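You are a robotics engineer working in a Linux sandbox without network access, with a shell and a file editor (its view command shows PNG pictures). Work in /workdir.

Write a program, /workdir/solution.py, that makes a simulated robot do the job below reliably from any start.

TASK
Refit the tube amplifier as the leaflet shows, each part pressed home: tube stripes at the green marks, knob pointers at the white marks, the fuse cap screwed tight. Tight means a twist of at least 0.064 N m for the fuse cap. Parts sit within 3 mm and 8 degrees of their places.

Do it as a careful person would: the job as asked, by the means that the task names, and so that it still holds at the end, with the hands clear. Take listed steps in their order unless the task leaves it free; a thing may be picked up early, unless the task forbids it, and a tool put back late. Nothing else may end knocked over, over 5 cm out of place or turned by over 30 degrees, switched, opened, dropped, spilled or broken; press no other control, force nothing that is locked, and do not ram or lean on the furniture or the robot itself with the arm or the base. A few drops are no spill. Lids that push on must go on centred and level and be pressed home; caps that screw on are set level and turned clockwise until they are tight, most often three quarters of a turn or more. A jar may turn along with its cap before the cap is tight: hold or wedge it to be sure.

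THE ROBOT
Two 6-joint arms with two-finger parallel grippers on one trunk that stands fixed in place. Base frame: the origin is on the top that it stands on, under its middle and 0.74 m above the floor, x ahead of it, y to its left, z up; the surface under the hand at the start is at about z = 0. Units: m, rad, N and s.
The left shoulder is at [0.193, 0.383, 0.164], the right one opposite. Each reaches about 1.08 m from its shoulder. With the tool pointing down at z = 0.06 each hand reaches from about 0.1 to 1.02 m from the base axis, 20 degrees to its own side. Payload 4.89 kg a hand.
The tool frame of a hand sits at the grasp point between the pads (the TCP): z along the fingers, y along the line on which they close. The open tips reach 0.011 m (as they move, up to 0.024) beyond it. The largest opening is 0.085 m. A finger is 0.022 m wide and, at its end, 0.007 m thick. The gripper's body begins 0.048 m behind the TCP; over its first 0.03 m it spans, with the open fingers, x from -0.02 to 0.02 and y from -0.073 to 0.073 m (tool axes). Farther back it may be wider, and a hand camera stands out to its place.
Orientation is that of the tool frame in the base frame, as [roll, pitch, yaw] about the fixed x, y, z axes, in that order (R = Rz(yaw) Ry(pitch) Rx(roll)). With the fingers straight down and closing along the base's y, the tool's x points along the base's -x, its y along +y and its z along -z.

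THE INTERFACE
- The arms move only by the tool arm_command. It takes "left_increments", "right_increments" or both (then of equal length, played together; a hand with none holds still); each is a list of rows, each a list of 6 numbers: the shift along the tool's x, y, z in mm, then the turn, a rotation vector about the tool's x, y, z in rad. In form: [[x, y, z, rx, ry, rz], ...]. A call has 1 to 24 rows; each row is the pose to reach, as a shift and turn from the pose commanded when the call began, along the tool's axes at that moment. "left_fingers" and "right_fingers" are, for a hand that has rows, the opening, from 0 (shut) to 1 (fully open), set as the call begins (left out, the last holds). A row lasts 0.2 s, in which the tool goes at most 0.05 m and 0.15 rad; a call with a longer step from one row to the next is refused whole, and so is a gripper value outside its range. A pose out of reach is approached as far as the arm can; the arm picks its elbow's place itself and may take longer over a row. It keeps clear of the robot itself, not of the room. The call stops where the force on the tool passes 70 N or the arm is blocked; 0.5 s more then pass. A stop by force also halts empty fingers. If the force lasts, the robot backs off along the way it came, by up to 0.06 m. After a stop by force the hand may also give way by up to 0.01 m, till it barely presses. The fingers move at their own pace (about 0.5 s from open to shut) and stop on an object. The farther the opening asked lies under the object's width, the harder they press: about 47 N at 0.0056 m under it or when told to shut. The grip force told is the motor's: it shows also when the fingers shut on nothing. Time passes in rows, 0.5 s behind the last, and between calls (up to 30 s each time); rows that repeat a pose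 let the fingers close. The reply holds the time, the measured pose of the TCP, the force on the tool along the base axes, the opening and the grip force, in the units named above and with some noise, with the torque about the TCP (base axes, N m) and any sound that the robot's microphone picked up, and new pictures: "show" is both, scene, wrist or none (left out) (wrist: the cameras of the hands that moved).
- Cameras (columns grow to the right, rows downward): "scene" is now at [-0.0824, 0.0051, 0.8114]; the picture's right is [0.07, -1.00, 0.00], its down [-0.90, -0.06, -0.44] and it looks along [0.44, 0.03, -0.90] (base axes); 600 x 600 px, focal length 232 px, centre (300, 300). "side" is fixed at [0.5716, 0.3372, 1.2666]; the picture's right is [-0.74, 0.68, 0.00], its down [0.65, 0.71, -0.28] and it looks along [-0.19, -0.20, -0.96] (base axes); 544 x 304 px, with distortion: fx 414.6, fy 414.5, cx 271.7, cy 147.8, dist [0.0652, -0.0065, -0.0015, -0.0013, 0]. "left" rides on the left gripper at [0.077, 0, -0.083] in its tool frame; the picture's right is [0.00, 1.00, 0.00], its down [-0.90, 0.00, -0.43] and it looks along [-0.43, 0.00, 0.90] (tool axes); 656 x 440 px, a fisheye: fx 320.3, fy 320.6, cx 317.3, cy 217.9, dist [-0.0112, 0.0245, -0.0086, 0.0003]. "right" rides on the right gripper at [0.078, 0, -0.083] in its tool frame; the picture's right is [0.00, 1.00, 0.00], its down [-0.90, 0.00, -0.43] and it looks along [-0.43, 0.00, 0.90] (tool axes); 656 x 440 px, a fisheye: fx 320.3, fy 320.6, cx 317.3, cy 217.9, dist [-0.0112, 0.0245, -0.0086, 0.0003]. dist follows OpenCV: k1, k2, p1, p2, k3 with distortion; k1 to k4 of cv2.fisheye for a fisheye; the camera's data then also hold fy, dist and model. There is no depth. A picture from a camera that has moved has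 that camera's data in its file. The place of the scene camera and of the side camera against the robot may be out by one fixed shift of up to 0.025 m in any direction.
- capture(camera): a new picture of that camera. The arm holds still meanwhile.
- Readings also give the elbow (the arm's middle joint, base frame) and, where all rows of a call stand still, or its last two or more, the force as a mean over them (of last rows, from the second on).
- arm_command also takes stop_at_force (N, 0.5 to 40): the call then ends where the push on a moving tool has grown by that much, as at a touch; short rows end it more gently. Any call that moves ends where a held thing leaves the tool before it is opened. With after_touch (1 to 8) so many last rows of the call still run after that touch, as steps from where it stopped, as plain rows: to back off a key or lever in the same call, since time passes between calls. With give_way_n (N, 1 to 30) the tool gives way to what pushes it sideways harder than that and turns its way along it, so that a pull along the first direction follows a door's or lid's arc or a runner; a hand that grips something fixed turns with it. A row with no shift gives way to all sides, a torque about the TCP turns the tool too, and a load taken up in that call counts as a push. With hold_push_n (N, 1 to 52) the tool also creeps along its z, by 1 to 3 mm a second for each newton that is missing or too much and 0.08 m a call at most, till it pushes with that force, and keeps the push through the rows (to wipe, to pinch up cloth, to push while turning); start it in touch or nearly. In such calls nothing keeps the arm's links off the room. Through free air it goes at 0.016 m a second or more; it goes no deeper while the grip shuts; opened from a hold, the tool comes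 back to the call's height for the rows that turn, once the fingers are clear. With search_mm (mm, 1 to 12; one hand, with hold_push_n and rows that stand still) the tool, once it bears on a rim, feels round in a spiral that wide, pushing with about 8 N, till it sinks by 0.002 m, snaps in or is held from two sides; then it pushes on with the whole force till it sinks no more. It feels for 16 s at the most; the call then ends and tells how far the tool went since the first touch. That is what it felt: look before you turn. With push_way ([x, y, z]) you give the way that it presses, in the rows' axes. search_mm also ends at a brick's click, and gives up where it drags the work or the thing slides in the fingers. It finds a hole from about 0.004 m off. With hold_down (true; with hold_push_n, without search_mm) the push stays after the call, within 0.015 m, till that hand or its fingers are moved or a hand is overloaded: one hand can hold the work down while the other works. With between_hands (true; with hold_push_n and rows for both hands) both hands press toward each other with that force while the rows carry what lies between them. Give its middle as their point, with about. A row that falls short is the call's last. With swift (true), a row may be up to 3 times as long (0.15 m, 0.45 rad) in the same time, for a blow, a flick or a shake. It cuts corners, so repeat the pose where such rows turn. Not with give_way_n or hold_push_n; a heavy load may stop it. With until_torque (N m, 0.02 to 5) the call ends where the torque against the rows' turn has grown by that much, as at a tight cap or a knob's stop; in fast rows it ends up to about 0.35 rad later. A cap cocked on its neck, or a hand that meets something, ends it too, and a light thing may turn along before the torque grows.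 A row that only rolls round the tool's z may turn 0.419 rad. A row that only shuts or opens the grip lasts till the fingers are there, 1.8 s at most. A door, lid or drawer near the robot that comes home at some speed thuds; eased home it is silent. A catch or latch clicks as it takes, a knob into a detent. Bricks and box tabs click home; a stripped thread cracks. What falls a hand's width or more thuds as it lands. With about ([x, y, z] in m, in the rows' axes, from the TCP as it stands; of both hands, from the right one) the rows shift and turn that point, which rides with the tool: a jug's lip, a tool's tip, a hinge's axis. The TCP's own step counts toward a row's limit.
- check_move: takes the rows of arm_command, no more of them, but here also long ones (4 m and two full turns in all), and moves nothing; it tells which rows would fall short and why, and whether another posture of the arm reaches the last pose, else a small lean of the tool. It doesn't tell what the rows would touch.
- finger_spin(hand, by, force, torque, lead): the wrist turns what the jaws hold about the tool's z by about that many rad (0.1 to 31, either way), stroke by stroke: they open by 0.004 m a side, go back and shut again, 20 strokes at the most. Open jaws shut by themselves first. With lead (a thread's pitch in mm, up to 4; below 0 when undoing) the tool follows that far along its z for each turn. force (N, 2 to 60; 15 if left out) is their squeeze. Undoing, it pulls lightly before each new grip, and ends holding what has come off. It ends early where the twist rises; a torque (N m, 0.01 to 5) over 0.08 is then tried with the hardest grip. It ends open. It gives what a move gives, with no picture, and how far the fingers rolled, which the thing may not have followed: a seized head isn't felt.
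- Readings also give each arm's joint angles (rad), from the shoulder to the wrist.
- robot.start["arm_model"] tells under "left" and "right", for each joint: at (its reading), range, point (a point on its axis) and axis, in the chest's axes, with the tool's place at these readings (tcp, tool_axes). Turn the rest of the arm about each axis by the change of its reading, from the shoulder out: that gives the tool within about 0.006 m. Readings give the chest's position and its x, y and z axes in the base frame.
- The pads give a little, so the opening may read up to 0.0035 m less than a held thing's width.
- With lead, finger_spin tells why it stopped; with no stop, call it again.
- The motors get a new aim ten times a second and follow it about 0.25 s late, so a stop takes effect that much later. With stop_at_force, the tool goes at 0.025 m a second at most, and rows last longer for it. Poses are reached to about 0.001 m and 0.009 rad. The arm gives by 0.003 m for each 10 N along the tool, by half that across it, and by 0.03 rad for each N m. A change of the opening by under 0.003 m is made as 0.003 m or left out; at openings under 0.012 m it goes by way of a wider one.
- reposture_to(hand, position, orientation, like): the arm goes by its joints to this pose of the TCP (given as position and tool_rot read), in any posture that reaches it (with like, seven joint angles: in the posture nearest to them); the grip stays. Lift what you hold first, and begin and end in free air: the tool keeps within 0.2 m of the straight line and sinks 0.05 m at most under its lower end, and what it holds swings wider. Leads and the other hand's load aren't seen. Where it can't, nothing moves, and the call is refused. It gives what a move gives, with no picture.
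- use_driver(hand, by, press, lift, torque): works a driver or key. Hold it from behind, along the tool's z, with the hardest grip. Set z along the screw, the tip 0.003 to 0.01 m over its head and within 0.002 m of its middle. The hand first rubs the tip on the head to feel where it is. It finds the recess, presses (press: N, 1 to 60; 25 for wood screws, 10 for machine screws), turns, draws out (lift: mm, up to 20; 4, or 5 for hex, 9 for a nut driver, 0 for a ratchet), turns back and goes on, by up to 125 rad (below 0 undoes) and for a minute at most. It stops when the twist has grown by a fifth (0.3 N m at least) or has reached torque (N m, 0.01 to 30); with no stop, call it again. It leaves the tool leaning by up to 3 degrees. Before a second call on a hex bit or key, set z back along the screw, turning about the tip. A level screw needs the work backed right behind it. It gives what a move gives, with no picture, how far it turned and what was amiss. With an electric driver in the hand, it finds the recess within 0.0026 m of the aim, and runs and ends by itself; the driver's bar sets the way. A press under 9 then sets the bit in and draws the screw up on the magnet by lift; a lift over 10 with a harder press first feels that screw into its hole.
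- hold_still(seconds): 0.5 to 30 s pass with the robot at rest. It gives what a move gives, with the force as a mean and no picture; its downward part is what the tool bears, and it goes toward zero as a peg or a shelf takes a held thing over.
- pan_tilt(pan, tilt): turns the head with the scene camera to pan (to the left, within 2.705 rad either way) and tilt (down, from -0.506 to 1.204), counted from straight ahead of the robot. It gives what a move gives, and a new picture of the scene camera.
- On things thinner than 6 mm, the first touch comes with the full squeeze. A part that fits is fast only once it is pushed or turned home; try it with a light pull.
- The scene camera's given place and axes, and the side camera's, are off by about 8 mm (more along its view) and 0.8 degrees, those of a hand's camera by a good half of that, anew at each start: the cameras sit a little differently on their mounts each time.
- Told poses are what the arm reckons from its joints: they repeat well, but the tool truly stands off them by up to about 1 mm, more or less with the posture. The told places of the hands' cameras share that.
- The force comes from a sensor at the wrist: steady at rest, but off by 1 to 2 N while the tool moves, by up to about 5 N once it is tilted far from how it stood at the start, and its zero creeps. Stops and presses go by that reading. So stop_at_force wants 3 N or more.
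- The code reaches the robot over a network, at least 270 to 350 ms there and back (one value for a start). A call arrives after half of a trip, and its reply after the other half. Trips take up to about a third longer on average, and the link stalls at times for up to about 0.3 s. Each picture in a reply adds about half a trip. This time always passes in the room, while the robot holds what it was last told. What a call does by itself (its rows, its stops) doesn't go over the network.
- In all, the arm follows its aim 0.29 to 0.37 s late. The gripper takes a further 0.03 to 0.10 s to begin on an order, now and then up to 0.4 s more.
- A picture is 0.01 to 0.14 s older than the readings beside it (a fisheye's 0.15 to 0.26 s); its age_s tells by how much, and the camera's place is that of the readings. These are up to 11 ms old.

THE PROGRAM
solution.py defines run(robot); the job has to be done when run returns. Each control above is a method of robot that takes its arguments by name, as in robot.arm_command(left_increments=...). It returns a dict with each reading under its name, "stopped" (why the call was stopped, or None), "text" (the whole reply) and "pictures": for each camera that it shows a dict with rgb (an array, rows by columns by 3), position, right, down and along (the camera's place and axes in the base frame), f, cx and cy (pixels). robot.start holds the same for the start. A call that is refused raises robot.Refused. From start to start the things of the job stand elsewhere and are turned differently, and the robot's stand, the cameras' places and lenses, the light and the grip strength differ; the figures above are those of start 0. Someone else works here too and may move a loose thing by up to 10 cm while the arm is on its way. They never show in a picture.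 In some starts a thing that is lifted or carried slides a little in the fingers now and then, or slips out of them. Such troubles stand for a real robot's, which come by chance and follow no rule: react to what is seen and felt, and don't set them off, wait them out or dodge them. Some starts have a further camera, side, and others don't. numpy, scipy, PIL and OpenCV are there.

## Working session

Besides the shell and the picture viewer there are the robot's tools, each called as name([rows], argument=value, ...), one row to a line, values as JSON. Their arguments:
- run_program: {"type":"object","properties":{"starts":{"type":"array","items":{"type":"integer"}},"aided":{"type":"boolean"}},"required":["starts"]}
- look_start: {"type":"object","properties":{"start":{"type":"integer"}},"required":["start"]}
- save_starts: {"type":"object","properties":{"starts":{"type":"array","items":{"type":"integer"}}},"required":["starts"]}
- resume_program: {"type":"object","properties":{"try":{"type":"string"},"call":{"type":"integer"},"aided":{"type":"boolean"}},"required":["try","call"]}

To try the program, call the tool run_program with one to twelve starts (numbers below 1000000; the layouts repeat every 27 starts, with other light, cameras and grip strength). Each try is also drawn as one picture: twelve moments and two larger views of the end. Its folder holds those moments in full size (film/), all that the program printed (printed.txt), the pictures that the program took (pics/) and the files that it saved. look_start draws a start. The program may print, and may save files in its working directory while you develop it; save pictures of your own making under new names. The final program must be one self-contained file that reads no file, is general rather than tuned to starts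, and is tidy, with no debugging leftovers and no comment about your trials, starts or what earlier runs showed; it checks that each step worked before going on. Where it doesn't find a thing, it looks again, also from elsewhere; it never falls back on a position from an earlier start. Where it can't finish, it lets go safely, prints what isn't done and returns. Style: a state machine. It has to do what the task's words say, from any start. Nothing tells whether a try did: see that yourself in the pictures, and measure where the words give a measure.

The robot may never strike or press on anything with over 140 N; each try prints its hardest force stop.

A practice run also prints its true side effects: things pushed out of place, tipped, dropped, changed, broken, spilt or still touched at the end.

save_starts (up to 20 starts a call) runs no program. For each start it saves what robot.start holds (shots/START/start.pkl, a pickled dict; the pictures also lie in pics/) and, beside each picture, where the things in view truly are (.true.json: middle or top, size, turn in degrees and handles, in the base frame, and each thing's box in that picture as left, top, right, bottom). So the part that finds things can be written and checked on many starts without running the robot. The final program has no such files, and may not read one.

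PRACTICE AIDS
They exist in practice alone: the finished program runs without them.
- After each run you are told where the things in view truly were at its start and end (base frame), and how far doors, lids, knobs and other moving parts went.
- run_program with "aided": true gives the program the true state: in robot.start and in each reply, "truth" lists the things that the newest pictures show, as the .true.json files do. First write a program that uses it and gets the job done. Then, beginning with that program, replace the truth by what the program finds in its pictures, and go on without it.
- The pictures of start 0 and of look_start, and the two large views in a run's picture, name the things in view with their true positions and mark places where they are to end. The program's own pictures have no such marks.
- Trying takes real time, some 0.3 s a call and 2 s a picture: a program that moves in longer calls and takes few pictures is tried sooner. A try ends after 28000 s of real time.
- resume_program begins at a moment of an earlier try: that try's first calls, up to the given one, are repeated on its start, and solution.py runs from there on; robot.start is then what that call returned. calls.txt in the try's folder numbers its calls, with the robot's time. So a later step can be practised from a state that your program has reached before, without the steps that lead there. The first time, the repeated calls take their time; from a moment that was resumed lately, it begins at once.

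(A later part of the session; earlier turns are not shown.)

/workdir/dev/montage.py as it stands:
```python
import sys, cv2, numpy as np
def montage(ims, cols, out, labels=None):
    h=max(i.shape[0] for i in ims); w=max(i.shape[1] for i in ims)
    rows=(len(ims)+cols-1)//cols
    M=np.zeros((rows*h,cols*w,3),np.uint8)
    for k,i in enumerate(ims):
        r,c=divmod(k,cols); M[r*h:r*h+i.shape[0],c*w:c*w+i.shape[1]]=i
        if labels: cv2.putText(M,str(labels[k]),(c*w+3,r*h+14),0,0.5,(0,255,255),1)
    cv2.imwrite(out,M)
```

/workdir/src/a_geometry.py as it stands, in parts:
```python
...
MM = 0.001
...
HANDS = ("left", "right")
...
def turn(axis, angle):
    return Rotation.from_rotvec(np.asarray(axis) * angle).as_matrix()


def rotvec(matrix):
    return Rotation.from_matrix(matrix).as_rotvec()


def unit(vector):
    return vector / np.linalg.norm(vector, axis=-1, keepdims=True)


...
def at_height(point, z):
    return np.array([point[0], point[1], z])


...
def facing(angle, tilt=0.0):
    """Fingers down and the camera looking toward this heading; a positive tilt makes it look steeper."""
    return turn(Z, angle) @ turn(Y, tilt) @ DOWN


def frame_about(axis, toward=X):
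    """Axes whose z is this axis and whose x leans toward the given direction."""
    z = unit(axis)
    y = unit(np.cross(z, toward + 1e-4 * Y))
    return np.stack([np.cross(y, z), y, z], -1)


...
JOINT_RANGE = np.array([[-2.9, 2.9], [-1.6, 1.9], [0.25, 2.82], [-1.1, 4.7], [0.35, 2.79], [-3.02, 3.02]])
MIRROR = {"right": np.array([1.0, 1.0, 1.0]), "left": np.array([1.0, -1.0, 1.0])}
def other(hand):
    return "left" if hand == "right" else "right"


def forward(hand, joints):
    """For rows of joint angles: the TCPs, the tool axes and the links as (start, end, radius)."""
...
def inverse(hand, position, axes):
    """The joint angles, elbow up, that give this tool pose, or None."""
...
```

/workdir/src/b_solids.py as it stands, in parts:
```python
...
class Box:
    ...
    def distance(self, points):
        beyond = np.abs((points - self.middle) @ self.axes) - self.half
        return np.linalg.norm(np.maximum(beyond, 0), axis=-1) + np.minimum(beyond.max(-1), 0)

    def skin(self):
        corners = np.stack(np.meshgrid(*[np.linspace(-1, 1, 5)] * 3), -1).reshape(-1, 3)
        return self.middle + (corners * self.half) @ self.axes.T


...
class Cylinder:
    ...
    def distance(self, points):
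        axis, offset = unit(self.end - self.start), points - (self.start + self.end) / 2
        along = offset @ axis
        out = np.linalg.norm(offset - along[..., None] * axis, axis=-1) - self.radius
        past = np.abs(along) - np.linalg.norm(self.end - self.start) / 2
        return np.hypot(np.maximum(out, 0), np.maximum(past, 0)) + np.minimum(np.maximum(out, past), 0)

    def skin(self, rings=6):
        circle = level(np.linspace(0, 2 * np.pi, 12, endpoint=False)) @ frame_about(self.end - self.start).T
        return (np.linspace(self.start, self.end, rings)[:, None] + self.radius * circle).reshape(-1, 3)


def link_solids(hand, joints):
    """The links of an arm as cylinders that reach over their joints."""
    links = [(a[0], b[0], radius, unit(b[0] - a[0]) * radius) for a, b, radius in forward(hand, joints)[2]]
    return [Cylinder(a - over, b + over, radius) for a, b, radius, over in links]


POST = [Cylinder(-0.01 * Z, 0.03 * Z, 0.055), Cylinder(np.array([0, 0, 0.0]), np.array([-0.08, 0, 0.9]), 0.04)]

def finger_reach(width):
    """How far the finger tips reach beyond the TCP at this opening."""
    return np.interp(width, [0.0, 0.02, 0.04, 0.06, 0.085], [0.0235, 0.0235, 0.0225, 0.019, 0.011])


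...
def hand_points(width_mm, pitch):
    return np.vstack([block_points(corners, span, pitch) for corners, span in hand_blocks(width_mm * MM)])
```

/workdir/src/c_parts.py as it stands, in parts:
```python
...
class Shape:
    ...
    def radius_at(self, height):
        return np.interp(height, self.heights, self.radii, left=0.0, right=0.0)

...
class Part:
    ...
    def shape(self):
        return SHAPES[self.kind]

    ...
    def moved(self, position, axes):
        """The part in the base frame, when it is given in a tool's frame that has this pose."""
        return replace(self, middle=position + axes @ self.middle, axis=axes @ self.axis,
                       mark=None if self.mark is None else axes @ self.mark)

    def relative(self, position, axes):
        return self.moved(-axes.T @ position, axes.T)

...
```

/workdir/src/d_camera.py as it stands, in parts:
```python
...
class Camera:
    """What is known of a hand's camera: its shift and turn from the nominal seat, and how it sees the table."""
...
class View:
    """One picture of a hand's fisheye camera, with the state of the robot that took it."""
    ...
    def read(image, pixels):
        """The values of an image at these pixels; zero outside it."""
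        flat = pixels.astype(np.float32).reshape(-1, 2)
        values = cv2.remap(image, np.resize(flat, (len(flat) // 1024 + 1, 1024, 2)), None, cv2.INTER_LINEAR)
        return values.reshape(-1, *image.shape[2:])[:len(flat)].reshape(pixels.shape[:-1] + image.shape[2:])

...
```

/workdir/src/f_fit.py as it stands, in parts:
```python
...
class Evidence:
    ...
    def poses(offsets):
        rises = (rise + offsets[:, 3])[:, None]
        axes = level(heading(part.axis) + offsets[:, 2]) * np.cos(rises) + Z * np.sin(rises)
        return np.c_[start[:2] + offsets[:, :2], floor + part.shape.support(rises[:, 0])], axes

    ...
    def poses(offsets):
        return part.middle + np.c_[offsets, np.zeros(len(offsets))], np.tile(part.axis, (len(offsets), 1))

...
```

```bash
cd /workdir && export OMP_NUM_THREADS=1 OPENBLAS_NUM_THREADS=1 && cat > src/i_room.py <<'E'


# ---------------------------------------------------------------- room to move

REST_POSTURES = [np.array([pan, lift, elbow, lift + elbow - np.pi / 2, np.pi / 2, pan])
                 for pan, lift, elbow in ((-0.9, -0.2, 1.6), (-1.7, -0.1, 1.5), (-2.7, 0.15, 1.3))]
TRAVEL_MARGIN, ARMS_MARGIN, SELF_MARGIN = 0.02, 0.03, 0.005


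class Obstacles:
    def __init__(self, solids):
        self.solids = solids
        skins = [solid.skin() for solid in solids]
        self.low = np.array([skin.min(0) for skin in skins]) - 2 * MM
        self.high = np.array([skin.max(0) for skin in skins]) + 2 * MM

    def distances(self, points, enough):
        """How far each point is from the nearest solid, or enough if it is farther."""
        flat = points.reshape(-1, 3)
        distances = np.full(len(flat), float(enough))
        low, high = self.low - enough, self.high + enough
        for k in np.flatnonzero(((flat.min(0) < high) & (flat.max(0) > low)).all(1)):
            near = ((flat > low[k]) & (flat < high[k])).all(1)
            distances[near] = np.minimum(distances[near], self.solids[k].distance(flat[near]))
        return distances.reshape(points.shape[:-1])

    def room(self, points, enough):
        return self.distances(points, enough).min()


def arm_solids(hand, joints, width=WIDEST, load=None):
    """An arm with its gripper and load, as a few solids."""
    tcps, axes, _ = forward(hand, joints)
    tip, side = finger_reach(width) / MM, width / 2 / MM
    blocks = np.array([[(-11, -side - 16, -16), (11, side + 16, tip)], [(-20, -side - 31, -45), (20, side + 31, tip - 37)],
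                       [(-20, -71, -92), (20, 71, -45)], [(-57, -39, -130), (102, 39, -80)]]) * MM
    boxes = [Box(tcps[0] + axes[0] @ (low + high) / 2, axes[0], (high - low) / 2) for low, high in blocks]
    return link_solids(hand, joints) + boxes + (load.moved(tcps[0], axes[0]).solids() if load else [])


def carried_points(width, load=None, pitch=16):
    """Points of the gripper and its load, in tool axes."""
    return np.vstack([hand_points(round(width / MM), pitch)] + [solid.skin(3) for solid in (load.solids() if load else [])])


def arm_room(hand, joints, points, obstacles, enough):
    """For rows of joint angles, how near the links and these points of the tool come to the obstacles."""
    tcps, axes, links = forward(hand, joints)
    room = obstacles.distances(tcps[:, None] + points @ axes.transpose(0, 2, 1), enough).min(1)
    for (start, end, radius), count in zip(links, (10, 4, 10, 4, 4, 4)):
        room = np.minimum(room, obstacles.distances(np.linspace(start, end, count), enough + radius).min(0) - radius)
    return room


def self_room(hand, joints):
    """For rows of joint angles, how near the wrist and the gripper come to the arm's own upper arm and shoulder."""
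    tcps, axes, links = forward(hand, joints)
    balls = [(carried_points(WIDEST, pitch=40) @ axes.transpose(0, 2, 1) + tcps[:, None], 0.0)]
    balls += [(np.linspace(start, end, 4, axis=1), radius) for start, end, radius in links[3:6]]
    room = np.inf
    for (points, thickness), (start, end, radius) in product(balls, (links[0], links[6], links[7])):
        along, offsets = (end - start)[:, None], points - start[:, None]
        share = np.clip((offsets * along).sum(-1, keepdims=True) / (along ** 2).sum(-1, keepdims=True), 0, 1)
        room = np.minimum(room, np.linalg.norm(offsets - share * along, axis=-1).min(1) - radius - thickness)
    return room


def sweep(waypoints, step=0.04):
    """Rows of joint angles on the straight lines through these."""
    pieces = [np.linspace(a, b, int(np.abs((b - a) * (1, 1, 1, 0.6, 0.6, 0.3)).max() / step) + 2) for a, b in zip(waypoints, waypoints[1:])]
    return np.vstack([pieces[0]] + [piece[1:] for piece in pieces[1:]])


def find_route(hand, start, goal, points, obstacles):
    """Waypoints in joint space that keep the arm clear on its way, or None."""
    def room(joints):
        return np.minimum(arm_room(hand, joints, points, obstacles, TRAVEL_MARGIN), self_room(hand, joints) + TRAVEL_MARGIN - SELF_MARGIN)

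    def is_clear(*waypoints):
        joints = sweep(waypoints)
        allowed = [end_room - 2 * MM + 0.03 * np.abs(joints - end).max(1) for end, end_room in zip((start, goal), ends)]
        return (room(joints) >= np.minimum(np.minimum(*allowed), TRAVEL_MARGIN - MM)).all()

    def raised(joints, z):
        tcps, axes, _ = forward(hand, joints)
        lifted = inverse(hand, at_height(tcps[0], max(z, tcps[0, 2])), axes[0])
        return joints if lifted is None else lifted

    ends = room(np.array([start, goal]))
    for z in (0.0, 0.16, 0.24, 0.32, 0.4):
        if is_clear(start, raised(start, z), raised(goal, z), goal):
            return [start, raised(start, z), raised(goal, z), goal]
    first, last = (next(raised(end, z) for z in (0.32, 0.24, 0.16, 0.0) if not z or is_clear(end, raised(end, z))) for end in (start, goal))
    random = np.random.default_rng(0)
    for spread in np.linspace(0.1, 0.9, 150):
        via = np.clip(first + (last - first) * random.random(6) + spread * random.normal(size=6) * (1, 1, 1, 0.5, 0.5, 1), *JOINT_RANGE.T)
        if room(via)[0] >= TRAVEL_MARGIN - MM and is_clear(first, via) and is_clear(via, last):
            return [start, first, via, last, goal]
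    return None
E
cat > src/j_arms.py <<'E'


# ---------------------------------------------------------------- driving the arms

ROW_SHIFT, ROW_TURN, ROWS_PER_CALL = 0.044, 0.13, 22


class Setback(Exception):
    """A step did not work out."""


def stations(rows):
    """Shares of a way that is so many rows long.  The last steps are short, so that the arm settles on its aim."""
    left = np.r_[np.linspace(rows, 0.27, max(int(np.ceil(rows - 0.27)), 0) + 1)[1:], 0.09, 0.0]
    return 1 - left[left < rows] / rows if rows > 0 else np.ones(1)


class Arms:
    """The robot's two arms: their state, their loads, their cameras and their moves."""

    def __init__(self, robot):
        self.robot, self.reading = robot, dict(robot.start)
        self.cameras = {hand: Camera() for hand in HANDS}
        self.load = dict.fromkeys(HANDS)
        self.snaps = 0

    def pose(self, hand):
        return np.array(self.reading[f"{hand}_position"], float), Rotation.from_euler("xyz", self.reading[f"{hand}_tool_rot"]).as_matrix()

    def joints(self, hand):
        joints = inverse(hand, *self.pose(hand))
        return np.delete(self.reading[f"{hand}_joint angles"], 2) if joints is None else joints

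    def width(self, hand):
        return self.reading[f"{hand}_grip_width"]

    def twist(self, hand):
        """The torque with which the tool turns its load clockwise, seen from above."""
        return self.reading[f"{hand}_wrist_torque"][2]

    def carried(self, hand):
        """The hand's load in the base frame."""
        return self.load[hand].moved(*self.pose(hand))

    def solids(self, hand):
        return arm_solids(hand, self.joints(hand), self.width(hand), self.load[hand])

    def note(self, reply):
        self.reading.update(reply)
        self.snaps += "heard: snap" in reply["text"]

    def look(self, hand):
        self.note(self.robot.capture(camera=hand))
        robot = POST + link_solids(hand, self.joints(hand)) + link_solids(other(hand), self.joints(other(hand)))
        return View(self.cameras[hand], self.reading["pictures"][hand], self.pose(hand)[0], self.width(hand), robot)

    def play(self, hand, poses, width=None, **options):
        """Take the tool through these poses.  Returns whether the robot stopped on the way."""
        if width is not None:
            options[f"{hand}_fingers"] = float(np.clip(width / WIDEST, 0, 1))
        for first in range(0, len(poses), ROWS_PER_CALL):
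            position, axes = self.pose(hand)
            rows = [np.r_[axes.T @ (p - position) / MM, rotvec(axes.T @ a)].tolist() for p, a in poses[first:first + ROWS_PER_CALL]]
            try:
                self.note(self.robot.arm_command(**{f"{hand}_increments": rows}, **options))
            except self.robot.Refused as refusal:
                raise Setback(f"the {hand} arm refused a move: {refusal}") from None
            if self.load[hand] and self.width(hand) < 0.6 * grip_width(self.load[hand]):
                kind, self.load[hand] = self.load[hand].kind, None
                raise Setback(f"the {kind} slipped out of the {hand} hand")
            if "out of reach" in self.reading["text"] and np.linalg.norm(self.pose(hand)[0] - poses[first + len(rows) - 1][0]) > 3 * MM:
                raise OutOfReach(hand, *poses[-1])
            if self.reading["stopped"]:
                return True
        return False

    def line(self, hand, position, axes=None, pace=1.0, **options):
        """Move the tool in a straight line.  Returns whether the robot stopped on the way."""
        start, start_axes = self.pose(hand)
        swing = np.zeros(3) if axes is None else rotvec(axes @ start_axes.T)
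        shares = stations(max(np.linalg.norm(position - start) / ROW_SHIFT, np.linalg.norm(swing) / ROW_TURN) / pace)
        return self.play(hand, [(start + share * (position - start), turn(swing, share) @ start_axes) for share in shares], **options)

    def shift(self, hand, offset, **options):
        return self.line(hand, self.pose(hand)[0] + offset, **options)

    def follow(self, hand, waypoints, width=None):
        """Move the arm along straight lines in joint space."""
        joints = sweep(waypoints, 0.005)
        tcps, axes, _ = forward(hand, joints)
        turns = Rotation.from_matrix(axes[1:] @ axes[:-1].transpose(0, 2, 1)).magnitude()
        rows = np.r_[0, np.cumsum(np.maximum(np.linalg.norm(np.diff(tcps, axis=0), axis=1) / ROW_SHIFT, turns / ROW_TURN))]
        passed = np.stack([np.interp(stations(rows[-1]) * rows[-1], rows, angles) for angles in joints.T], -1)
        if self.play(hand, list(zip(*forward(hand, passed)[:2])), width):
            raise Setback(f"the {hand} arm was stopped on its way: {self.reading['stopped']}")

    def set_fingers(self, hand, width):
        self.play(hand, [self.pose(hand)] * 3, width)

    def grip(self, hand, part):
        """Shut the fingers on a part that lies between them, and check that they hold it."""
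        self.set_fingers(hand, 0.0)
        position, axes = self.pose(hand)
        load = part.relative(position, axes)
        load = replace(load, middle=load.middle * (1, 0, 1), axis=unit(load.axis * (1, 0, 1)))
        if not -3.5 * MM < self.width(hand) - grip_width(load) < 4 * MM:
            self.set_fingers(hand, max(self.width(hand), grip_width(load)) + 8 * MM)
            raise Setback(f"the {hand} hand did not get hold of the {part.kind}")
        self.load[hand] = load

    def let_go(self, hand, spare=8 * MM):
        self.load[hand] = None
        self.set_fingers(hand, self.width(hand) + spare)
E
python3 - <<'E'
p='/workdir/src/j_arms.py'; s=open(p).read()
s=s.replace('''def stations(rows):''','''class OutOfReach(Setback):
    def __init__(self, hand, position, axes):
        super().__init__(f"the {hand} arm fell short of {position.round(3)}")
        self.hand, self.position, self.axes = hand, position, axes


def stations(rows):''',1)
open(p,'w').write(s)
p='/workdir/src/b_solids.py'; s=open(p).read()
s=s.replace('''def finger_reach(width):''','''WIDEST = 0.085


def finger_reach(width):''',1).replace("0.04)]\n\n\nWIDEST","0.04)]\nWIDEST")
open(p,'w').write(s)
p='/workdir/src/c_parts.py'; s=open(p).read()
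s+='''

def grip_width(load):
    """How wide the pads stand when they hold a part that lies so in the tool's frame."""
    heights = np.linspace(-0.5, 0.5, 60) * load.shape.length
    x, _, z = (load.middle + heights[:, None] * load.axis).T
    outside = np.maximum(np.abs(x) - 11 * MM, np.abs(z - 4.5 * MM) - 18 * MM)
    return 2 * load.shape.radius_at(heights[outside <= max(outside.min(), 0)]).max()
'''
open(p,'w').write(s)
E
cd dev; cat > t18.py <<'E'
from lib import *
for p,hd in [((0.259,0.388,0.112),0),((0.259,0.388,0.15),0),((0.259,0.388,0.072),0),((0.25,0.322,0.049),-90),((0.25,0.322,0.09),-90),((0.25,0.322,0.049),90),((0.316,0.313,0.072),-43)]:
    q=inverse('left',np.array(p),facing(np.radians(hd))); print(p,hd,q if q is None else (np.round(q,2),self_room('left',q)))
for q in REST_POSTURES: P,R,_=forward('right',q); print(q,P,R[0][:,2],self_room('right',q))
print(len(carried_points(0.085)),len(hand_points(45,7)),len(carried_points(0.085,pitch=40)))
s=np.sqrt(.5)
for h in HANDS:
    g=other(h); sg=MIRROR[g][1]; a=np.array([0,-sg*s,s]); zP=np.array([0,-sg*s,-s]); H=np.array([0.31,0,0.31])
    print(h,np.round(inverse(h,H-0.05*a,np.c_[-a,np.cross(zP,-a),zP]),2))
    for r in range(-180,180,45):
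        q=inverse(g,H,frame_about(-a,zP)@turn(Z,np.radians(r))); print('  ',r,None if q is None else np.round(q,2))
E
python3 t18.py
```

```text
(0.259, 0.388, 0.112) 0 (array([-0.57, -0.91,  2.66,  1.75,  1.57, -0.57]), array([-0.00923847]))
(0.259, 0.388, 0.15) 0 (array([-0.57, -0.93,  2.57,  1.64,  1.57, -0.57]), array([0.01581478]))
(0.259, 0.388, 0.072) 0 (array([-0.57, -0.85,  2.76,  1.91,  1.57, -0.57]), array([-0.01528219]))
(0.25, 0.322, 0.049) -90 (array([-0.2 , -0.69,  2.8 ,  2.11,  1.57, -1.77]), array([0.01651766]))
(0.25, 0.322, 0.09) -90 (array([-0.2 , -0.79,  2.7 ,  1.91,  1.57, -1.77]), array([0.02504455]))
(0.25, 0.322, 0.049) 90 (array([-0.2 , -0.69,  2.8 ,  2.11,  1.57,  1.37]), array([0.01651766]))
(0.316, 0.313, 0.072) -43 (array([-0.11, -0.4 ,  2.64,  2.23,  1.57, -0.86]), array([0.07243437]))
[-0.9        -0.2         1.6        -0.17079633  1.57079633 -0.9       ] [[ 0.20217652 -0.38359565  0.54715542]] [-0.62160997  0.78332691 -0.        ] [0.05988496]
[-1.7        -0.1         1.5        -0.17079633  1.57079633 -1.7       ] [[ 0.17975807 -0.53828317  0.55350389]] [ 0.12884449  0.99166481 -0.        ] [0.06654906]
[-2.7         0.15        1.3        -0.12079633  1.57079633 -2.7       ] [[-0.07317814 -0.63117525  0.53146479]] [ 0.90407214  0.42737988 -0.        ] [0.08535122]
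792 4965 174
left [ 0.29 -0.39  2.32  2.21  0.83 -1.18]
   -180 [ 0.39 -0.34  2.22  2.25  0.86  2.1 ]
   -135 [ 0.39 -0.34  2.22  2.25  0.86  2.89]
   -90 [ 0.39 -0.34  2.22  2.25  0.86 -2.61]
   -45 [ 0.39 -0.34  2.22  2.25  0.86 -1.83]
   0 [ 0.39 -0.34  2.22  2.25  0.86 -1.04]
   45 [ 0.39 -0.34  2.22  2.25  0.86 -0.25]
   90 [ 0.39 -0.34  2.22  2.25  0.86  0.53]
   135 [ 0.39 -0.34  2.22  2.25  0.86  1.32]
right [ 0.29 -0.39  2.32  2.21  0.83 -1.18]
   -180 [ 0.39 -0.34  2.22  2.25  0.86  2.1 ]
   -135 [ 0.39 -0.34  2.22  2.25  0.86  1.32]
   -90 [ 0.39 -0.34  2.22  2.25  0.86  0.53]
   -45 [ 0.39 -0.34  2.22  2.25  0.86 -0.25]
   0 [ 0.39 -0.34  2.22  2.25  0.86 -1.04]
   45 [ 0.39 -0.34  2.22  2.25  0.86 -1.83]
   90 [ 0.39 -0.34  2.22  2.25  0.86 -2.61]
   135 [ 0.39 -0.34  2.22  2.25  0.86  2.89]
```

```bash
cd /workdir; ls; wc -l src/*.py; cat src/a_geometry.py src/b_solids.py src/c_parts.py
```

```text
__pycache__
bak
dev
pics
runs
shots
solution.py
src
start0
v
  144 src/a_geometry.py
   99 src/b_solids.py
   89 src/c_parts.py
  145 src/d_camera.py
  115 src/e_amp.py
  229 src/f_fit.py
  118 src/g_find.py
  122 src/h_bench.py
   99 src/i_room.py
  119 src/j_arms.py
 1279 total
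"""Refit the tube amplifier in the order of its leaflet.

The hand cameras are calibrated on the amplifier's sockets and survey the table.  A state machine then
takes each part in turn: it looks at it from close by, grips it, passes a lying part to the other hand
so that it hangs upright, measures how it sits in the fingers, presses it home and checks the result.
All lengths are in metres and all angles in radians, in the base frame unless said otherwise.
"""
from dataclasses import dataclass, field, replace
from functools import cached_property, lru_cache
from itertools import product

import cv2
import numpy as np
from scipy import ndimage
from scipy.optimize import least_squares
from scipy.spatial.transform import Rotation

MM = 0.001
X, Y, Z = np.eye(3)
DOWN = np.diag([-1.0, 1.0, -1.0])
HANDS = ("left", "right")


# ---------------------------------------------------------------- geometry

def turn(axis, angle):
    return Rotation.from_rotvec(np.asarray(axis) * angle).as_matrix()


def rotvec(matrix):
    return Rotation.from_matrix(matrix).as_rotvec()


def unit(vector):
    return vector / np.linalg.norm(vector, axis=-1, keepdims=True)


def wrap(angle):
    return (angle + np.pi) % (2 * np.pi) - np.pi


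def level(angle):
    """The level unit vector(s) with this heading."""
    return np.stack([np.cos(angle), np.sin(angle), np.zeros_like(angle)], -1)


def heading(vector):
    return np.arctan2(vector[..., 1], vector[..., 0])


def at_height(point, z):
    return np.array([point[0], point[1], z])


def gap(a, b):
    """The distance of two points, seen from above."""
    return np.hypot(a[0] - b[0], a[1] - b[1])


def facing(angle, tilt=0.0):
    """Fingers down and the camera looking toward this heading; a positive tilt makes it look steeper."""
    return turn(Z, angle) @ turn(Y, tilt) @ DOWN


def frame_about(axis, toward=X):
    """Axes whose z is this axis and whose x leans toward the given direction."""
    z = unit(axis)
    y = unit(np.cross(z, toward + 1e-4 * Y))
    return np.stack([np.cross(y, z), y, z], -1)


def grid(middle, across, along, half_across, half_along, step):
    """The points of a plane, one per pixel: columns run across, rows along."""
    a = np.arange(-round(half_across / step), round(half_across / step) + 1) * step
    b = np.arange(-round(half_along / step), round(half_along / step) + 1) * step
    return middle + a[None, :, None] * across + b[:, None, None] * along


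def peak(values):
    """The index of the largest value, refined by a parabola along each axis, and that value."""
    index = np.array(np.unravel_index(np.argmax(values), values.shape))
    fine = index.astype(float)
    top = values[tuple(index)]
    for axis, step in enumerate(np.eye(values.ndim, dtype=int)):
        if 0 < index[axis] < values.shape[axis] - 1:
            before, after = values[tuple(index - step)], values[tuple(index + step)]
            fine[axis] += 0.5 * (before - after) / min(before - 2 * top + after, -1e-12)
    return fine, float(top)


# ---------------------------------------------------------------- the arms

SHOULDER = np.array([0.06, -0.42, 0.164])
UPPER_ARM, FOREARM, WRIST_SIDE, WRIST_LINK, WRIST_TO_TCP = 0.425, 0.392, 0.134, 0.1, 0.242
JOINT_RANGE = np.array([[-2.9, 2.9], [-1.6, 1.9], [0.25, 2.82], [-1.1, 4.7], [0.35, 2.79], [-3.02, 3.02]])
MIRROR = {"right": np.array([1.0, 1.0, 1.0]), "left": np.array([1.0, -1.0, 1.0])}


def other(hand):
    return "left" if hand == "right" else "right"


def forward(hand, joints):
    """For rows of joint angles: the TCPs, the tool axes and the links as (start, end, radius)."""
    q = np.atleast_2d(joints).T[:, :, None]
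    out, side = level(q[0, :, 0]), level(q[0, :, 0] + np.pi / 2)
    elbow = SHOULDER + UPPER_ARM * (np.sin(q[1]) * out + np.cos(q[1]) * Z)
    wrist = elbow + FOREARM * (np.sin(q[1] + q[2]) * out + np.cos(q[1] + q[2]) * Z)
    pitch = q[1] + q[2] - q[3]
    link = np.cos(pitch) * out - np.sin(pitch) * Z
    z = np.cos(q[4]) * side - np.sin(q[4]) * (np.cos(pitch) * Z + np.sin(pitch) * out)
    x = -np.cos(q[5]) * link - np.sin(q[5]) * np.cross(z, link)
    bend = wrist + WRIST_SIDE * side
    last = bend + WRIST_LINK * link
    lump = SHOULDER + 0.138 * side
    links = [(lump, elbow + 0.138 * side, 0.058), (elbow + 0.14 * side, elbow, 0.062), (elbow, wrist, 0.046),
             (wrist, bend, 0.046), (bend - 0.015 * link, last, 0.046), (last - 0.015 * z, last + 0.125 * z, 0.044),
             (SHOULDER + 0 * side, lump, 0.068), (SHOULDER + 0 * side, SHOULDER - 0.15 * Z + 0 * side, 0.07)]
    m = MIRROR[hand]
    axes = np.stack([x, np.cross(z, x), z], -1) * np.outer(m, m)
    return (last + WRIST_TO_TCP * z) * m, axes, [(a * m, b * m, r) for a, b, r in links]


def inverse(hand, position, axes):
    """The joint angles, elbow up, that give this tool pose, or None."""
    m = MIRROR[hand]
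    x, _, z = (axes * np.outer(m, m)).T
    last = position * m - WRIST_TO_TCP * z - SHOULDER
    distance = np.hypot(last[0], last[1])
    if distance < WRIST_SIDE + 0.02:
        return None
    pan = heading(last) - np.arcsin(WRIST_SIDE / distance)
    out, side = level(pan), level(pan + np.pi / 2)
    pitch = np.arctan2(-z @ out, -z[2])
    link = np.cos(pitch) * out - np.sin(pitch) * Z
    wrist = last - WRIST_LINK * link
    cosine = ((wrist @ out) ** 2 + wrist[2] ** 2 - UPPER_ARM ** 2 - FOREARM ** 2) / (2 * UPPER_ARM * FOREARM)
    if abs(cosine) > 1:
        return None
    elbow = np.arccos(cosine)
    lift = np.arctan2(wrist @ out, wrist[2]) - np.arctan2(FOREARM * np.sin(elbow), UPPER_ARM + FOREARM * cosine)
    joints = np.array([pan, lift, elbow, lift + elbow - pitch, np.arccos(np.clip(z @ side, -1, 1)),
                       np.arctan2(-x @ np.cross(z, link), -x @ link)])
    return joints if np.all((joints >= JOINT_RANGE[:, 0]) & (joints <= JOINT_RANGE[:, 1])) else None


# ---------------------------------------------------------------- solids

@dataclass
class Frame:
    """Where a thing stands on the table: its origin and its heading."""
    origin: np.ndarray
    angle: float

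    def __call__(self, local):
        return self.origin + np.asarray(local, float) @ turn(Z, self.angle).T

    def local(self, points):
        return (points - self.origin) @ turn(Z, self.angle)

    def box(self, low, high):
        """The box between two corners that are given in this frame, in mm."""
        low, high = np.array(low) * MM, np.array(high) * MM
        return Box(self((low + high) / 2), turn(Z, self.angle), np.abs(high - low) / 2)


@dataclass
class Box:
    middle: np.ndarray
    axes: np.ndarray
    half: np.ndarray

    def distance(self, points):
        beyond = np.abs((points - self.middle) @ self.axes) - self.half
        return np.linalg.norm(np.maximum(beyond, 0), axis=-1) + np.minimum(beyond.max(-1), 0)

    def skin(self):
        corners = np.stack(np.meshgrid(*[np.linspace(-1, 1, 5)] * 3), -1).reshape(-1, 3)
        return self.middle + (corners * self.half) @ self.axes.T


@dataclass
class Cylinder:
    start: np.ndarray
    end: np.ndarray
    radius: float

    def distance(self, points):
        axis, offset = unit(self.end - self.start), points - (self.start + self.end) / 2
        along = offset @ axis
        out = np.linalg.norm(offset - along[..., None] * axis, axis=-1) - self.radius
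        past = np.abs(along) - np.linalg.norm(self.end - self.start) / 2
        return np.hypot(np.maximum(out, 0), np.maximum(past, 0)) + np.minimum(np.maximum(out, past), 0)

    def skin(self, rings=6):
        circle = level(np.linspace(0, 2 * np.pi, 12, endpoint=False)) @ frame_about(self.end - self.start).T
        return (np.linspace(self.start, self.end, rings)[:, None] + self.radius * circle).reshape(-1, 3)


def link_solids(hand, joints):
    """The links of an arm as cylinders that reach over their joints."""
    links = [(a[0], b[0], radius, unit(b[0] - a[0]) * radius) for a, b, radius in forward(hand, joints)[2]]
    return [Cylinder(a - over, b + over, radius) for a, b, radius, over in links]


POST = [Cylinder(-0.01 * Z, 0.03 * Z, 0.055), Cylinder(np.array([0, 0, 0.0]), np.array([-0.08, 0, 0.9]), 0.04)]
WIDEST = 0.085


def finger_reach(width):
    """How far the finger tips reach beyond the TCP at this opening."""
    return np.interp(width, [0.0, 0.02, 0.04, 0.06, 0.085], [0.0235, 0.0235, 0.0225, 0.019, 0.011])


def hand_blocks(width):
    """The gripper as flat blocks in tool axes: for each the corners (y, z) of its side and its range of x, in mm."""
    inner, tip = width / 2 / MM, finger_reach(width) / MM
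    finger = [([(inner, tip), (inner + 7, tip), (inner + 7, tip - 5), (inner, tip - 5)], (-11, 11)),
              ([(inner, tip - 5), (inner + 13, tip - 6), (inner + 16, tip - 36), (inner, tip - 38)], (-11, 11)),
              ([(inner + 4, tip - 38), (inner + 24, tip - 37), (inner + 31, tip - 46), (inner + 4, tip - 52)], (-19, 19)),
              ([(inner + 4, tip - 52), (inner + 31, tip - 46), (71, -72), (20, -62)], (-19, 19)),
              ([(20, -62), (71, -72), (71, -92), (20, -92)], (-20, 20))]
    mirrored = [([(-y, z) for y, z in corners], span) for corners, span in finger]
    body = [([(-25, -48), (25, -48), (25, -80), (-25, -80)], (-20, 20)),
            ([(-39, -80), (39, -80), (39, -130), (-39, -130)], (-30, 39)),
            ([(-18, -81), (18, -81), (18, -125), (-18, -125)], (-57, -30)),
            ([(-24, -80), (24, -80), (24, -125), (-24, -125)], (39, 102))]
    return finger + mirrored + body


def block_points(corners, span, pitch):
    """Points all through a block, about a pitch apart."""
    a, b, c, d = np.array(corners, float)
    count = lambda *lengths: int(np.ceil(max(lengths) / pitch)) + 1
    u = np.linspace(0, 1, count(np.linalg.norm(b - a), np.linalg.norm(c - d)))[:, None, None]
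    v = np.linspace(0, 1, count(np.linalg.norm(d - a), np.linalg.norm(c - b)))[None, :, None]
    side = ((a + u * (b - a)) * (1 - v) + (d + u * (c - d)) * v).reshape(-1, 2)
    return np.array([(x, y, z) for x in np.linspace(*span, count(span[1] - span[0])) for y, z in side]) * MM


@lru_cache(maxsize=None)
def hand_points(width_mm, pitch):
    return np.vstack([block_points(corners, span, pitch) for corners, span in hand_blocks(width_mm * MM)])


# ---------------------------------------------------------------- the parts

class Shape:
    """A body of revolution with a colour that tells it from the others.

    Its outline runs from foot to top as (height, radius, colour from there on), in mm."""

    def __init__(self, telling, outline):
        self.telling = telling
        self.length = outline[-1][0] * MM
        self.heights = np.array([row[0] for row in outline]) * MM - self.length / 2
        self.radii = np.array([row[1] for row in outline]) * MM
        self.colours = [row[2] for row in outline[:-1]]
        self.radius = self.radii.max()
        self.corners = np.stack([self.radii, 0 * self.radii, self.heights], -1)
        self.slopes = unit(np.diff(self.corners, axis=0))
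        self.normals = np.cross(Y, self.slopes)

    def radius_at(self, height):
        return np.interp(height, self.heights, self.radii, left=0.0, right=0.0)

    def support(self, rise):
        """The height of the middle over what the part rests on, when its axis rises by this angle."""
        rise = np.asarray(rise)[..., None]
        return (self.radii * np.abs(np.cos(rise)) - self.heights * np.sin(rise)).max(-1)

    @property
    def resting_rise(self):
        rises = np.radians(np.arange(-10, 10, 0.25))
        return rises[np.argmin(self.support(rises))]


def tube(colour, base, base_radius, glass, length):
    pins = [(0, 0, None), (0, 4, None), (2, 10, None), (14, 10, colour), (14, base_radius, colour)]
    bulb = [(height, radius, "glass") for height, radius in [(base, base_radius)] + glass[:-1]]
    return Shape(colour, pins + bulb + [(*glass[-1], "dome"), (length - 1.5, 7.5, "dome"), (length, 0, None)])


SHAPES = {
    "brown tube": tube("brown", 34.5, 16.3, [(35.5, 14.8), (65, 21), (76, 21.8), (93, 16.3), (107.5, 14.5)], 118),
    "black tube": tube("black", 31, 15.6, [(32, 15), (87.5, 14.9)], 98),
    "red tube": tube("red", 27.5, 14.2, [(28.5, 13.3), (62.5, 12.9)], 72),
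    "capacitor": Shape("blue", [(0, 0, "blue"), (0, 14.3, "blue"), (60, 14.3, "blue"), (60, 0, None)]),
    "shield can": Shape("metal", [(0, 0, "metal"), (0, 19, "metal"), (81.5, 19, "metal"), (81.5, 0, None)]),
    "fuse": Shape("metal", [(0, 0, "metal"), (0, 3.1, "metal"), (32, 3.1, "metal"), (32, 0, None)]),
    "fuse cap": Shape("red", [(0, 0, "black"), (0, 10.4, "black"), (26, 10.4, "black"), (26, 5.3, "red"), (26, 0, None)]),
    "knob": Shape("cream", [(0, 0, "cream"), (0, 14.1, "cream"), (1.5, 14.1, "cream"), (3, 11, "cream"), (19, 10.6, "cream"), (19, 0, None)]),
}


@dataclass(eq=False)
class Part:
    """A part with its middle, its axis from foot to top and, once seen, the way that its stripe or pointer faces."""
    kind: str
    middle: np.ndarray
    axis: np.ndarray
    mark: np.ndarray = None
    score: float = 0.0

    @property
    def shape(self):
        return SHAPES[self.kind]

    def at(self, height):
        """The point of the axis at this height over the foot."""
        return self.middle + (height - self.shape.length / 2) * self.axis

    def moved(self, position, axes):
        """The part in the base frame, when it is given in a tool's frame that has this pose."""
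        return replace(self, middle=position + axes @ self.middle, axis=axes @ self.axis,
                       mark=None if self.mark is None else axes @ self.mark)

    def relative(self, position, axes):
        return self.moved(-axes.T @ position, axes.T)

    def solids(self):
        s = self.shape
        return [Cylinder(self.middle + a * self.axis, self.middle + b * self.axis, max(r, t))
                for a, b, r, t in zip(s.heights, s.heights[1:], s.radii, s.radii[1:]) if b - a > 2.5 * MM]


def grip_width(load):
    """How wide the pads stand when they hold a part that lies so in the tool's frame."""
    heights = np.linspace(-0.5, 0.5, 60) * load.shape.length
    x, _, z = (load.middle + heights[:, None] * load.axis).T
    outside = np.maximum(np.abs(x) - 11 * MM, np.abs(z - 4.5 * MM) - 18 * MM)
    return 2 * load.shape.radius_at(heights[outside <= max(outside.min(), 0)]).max()
```

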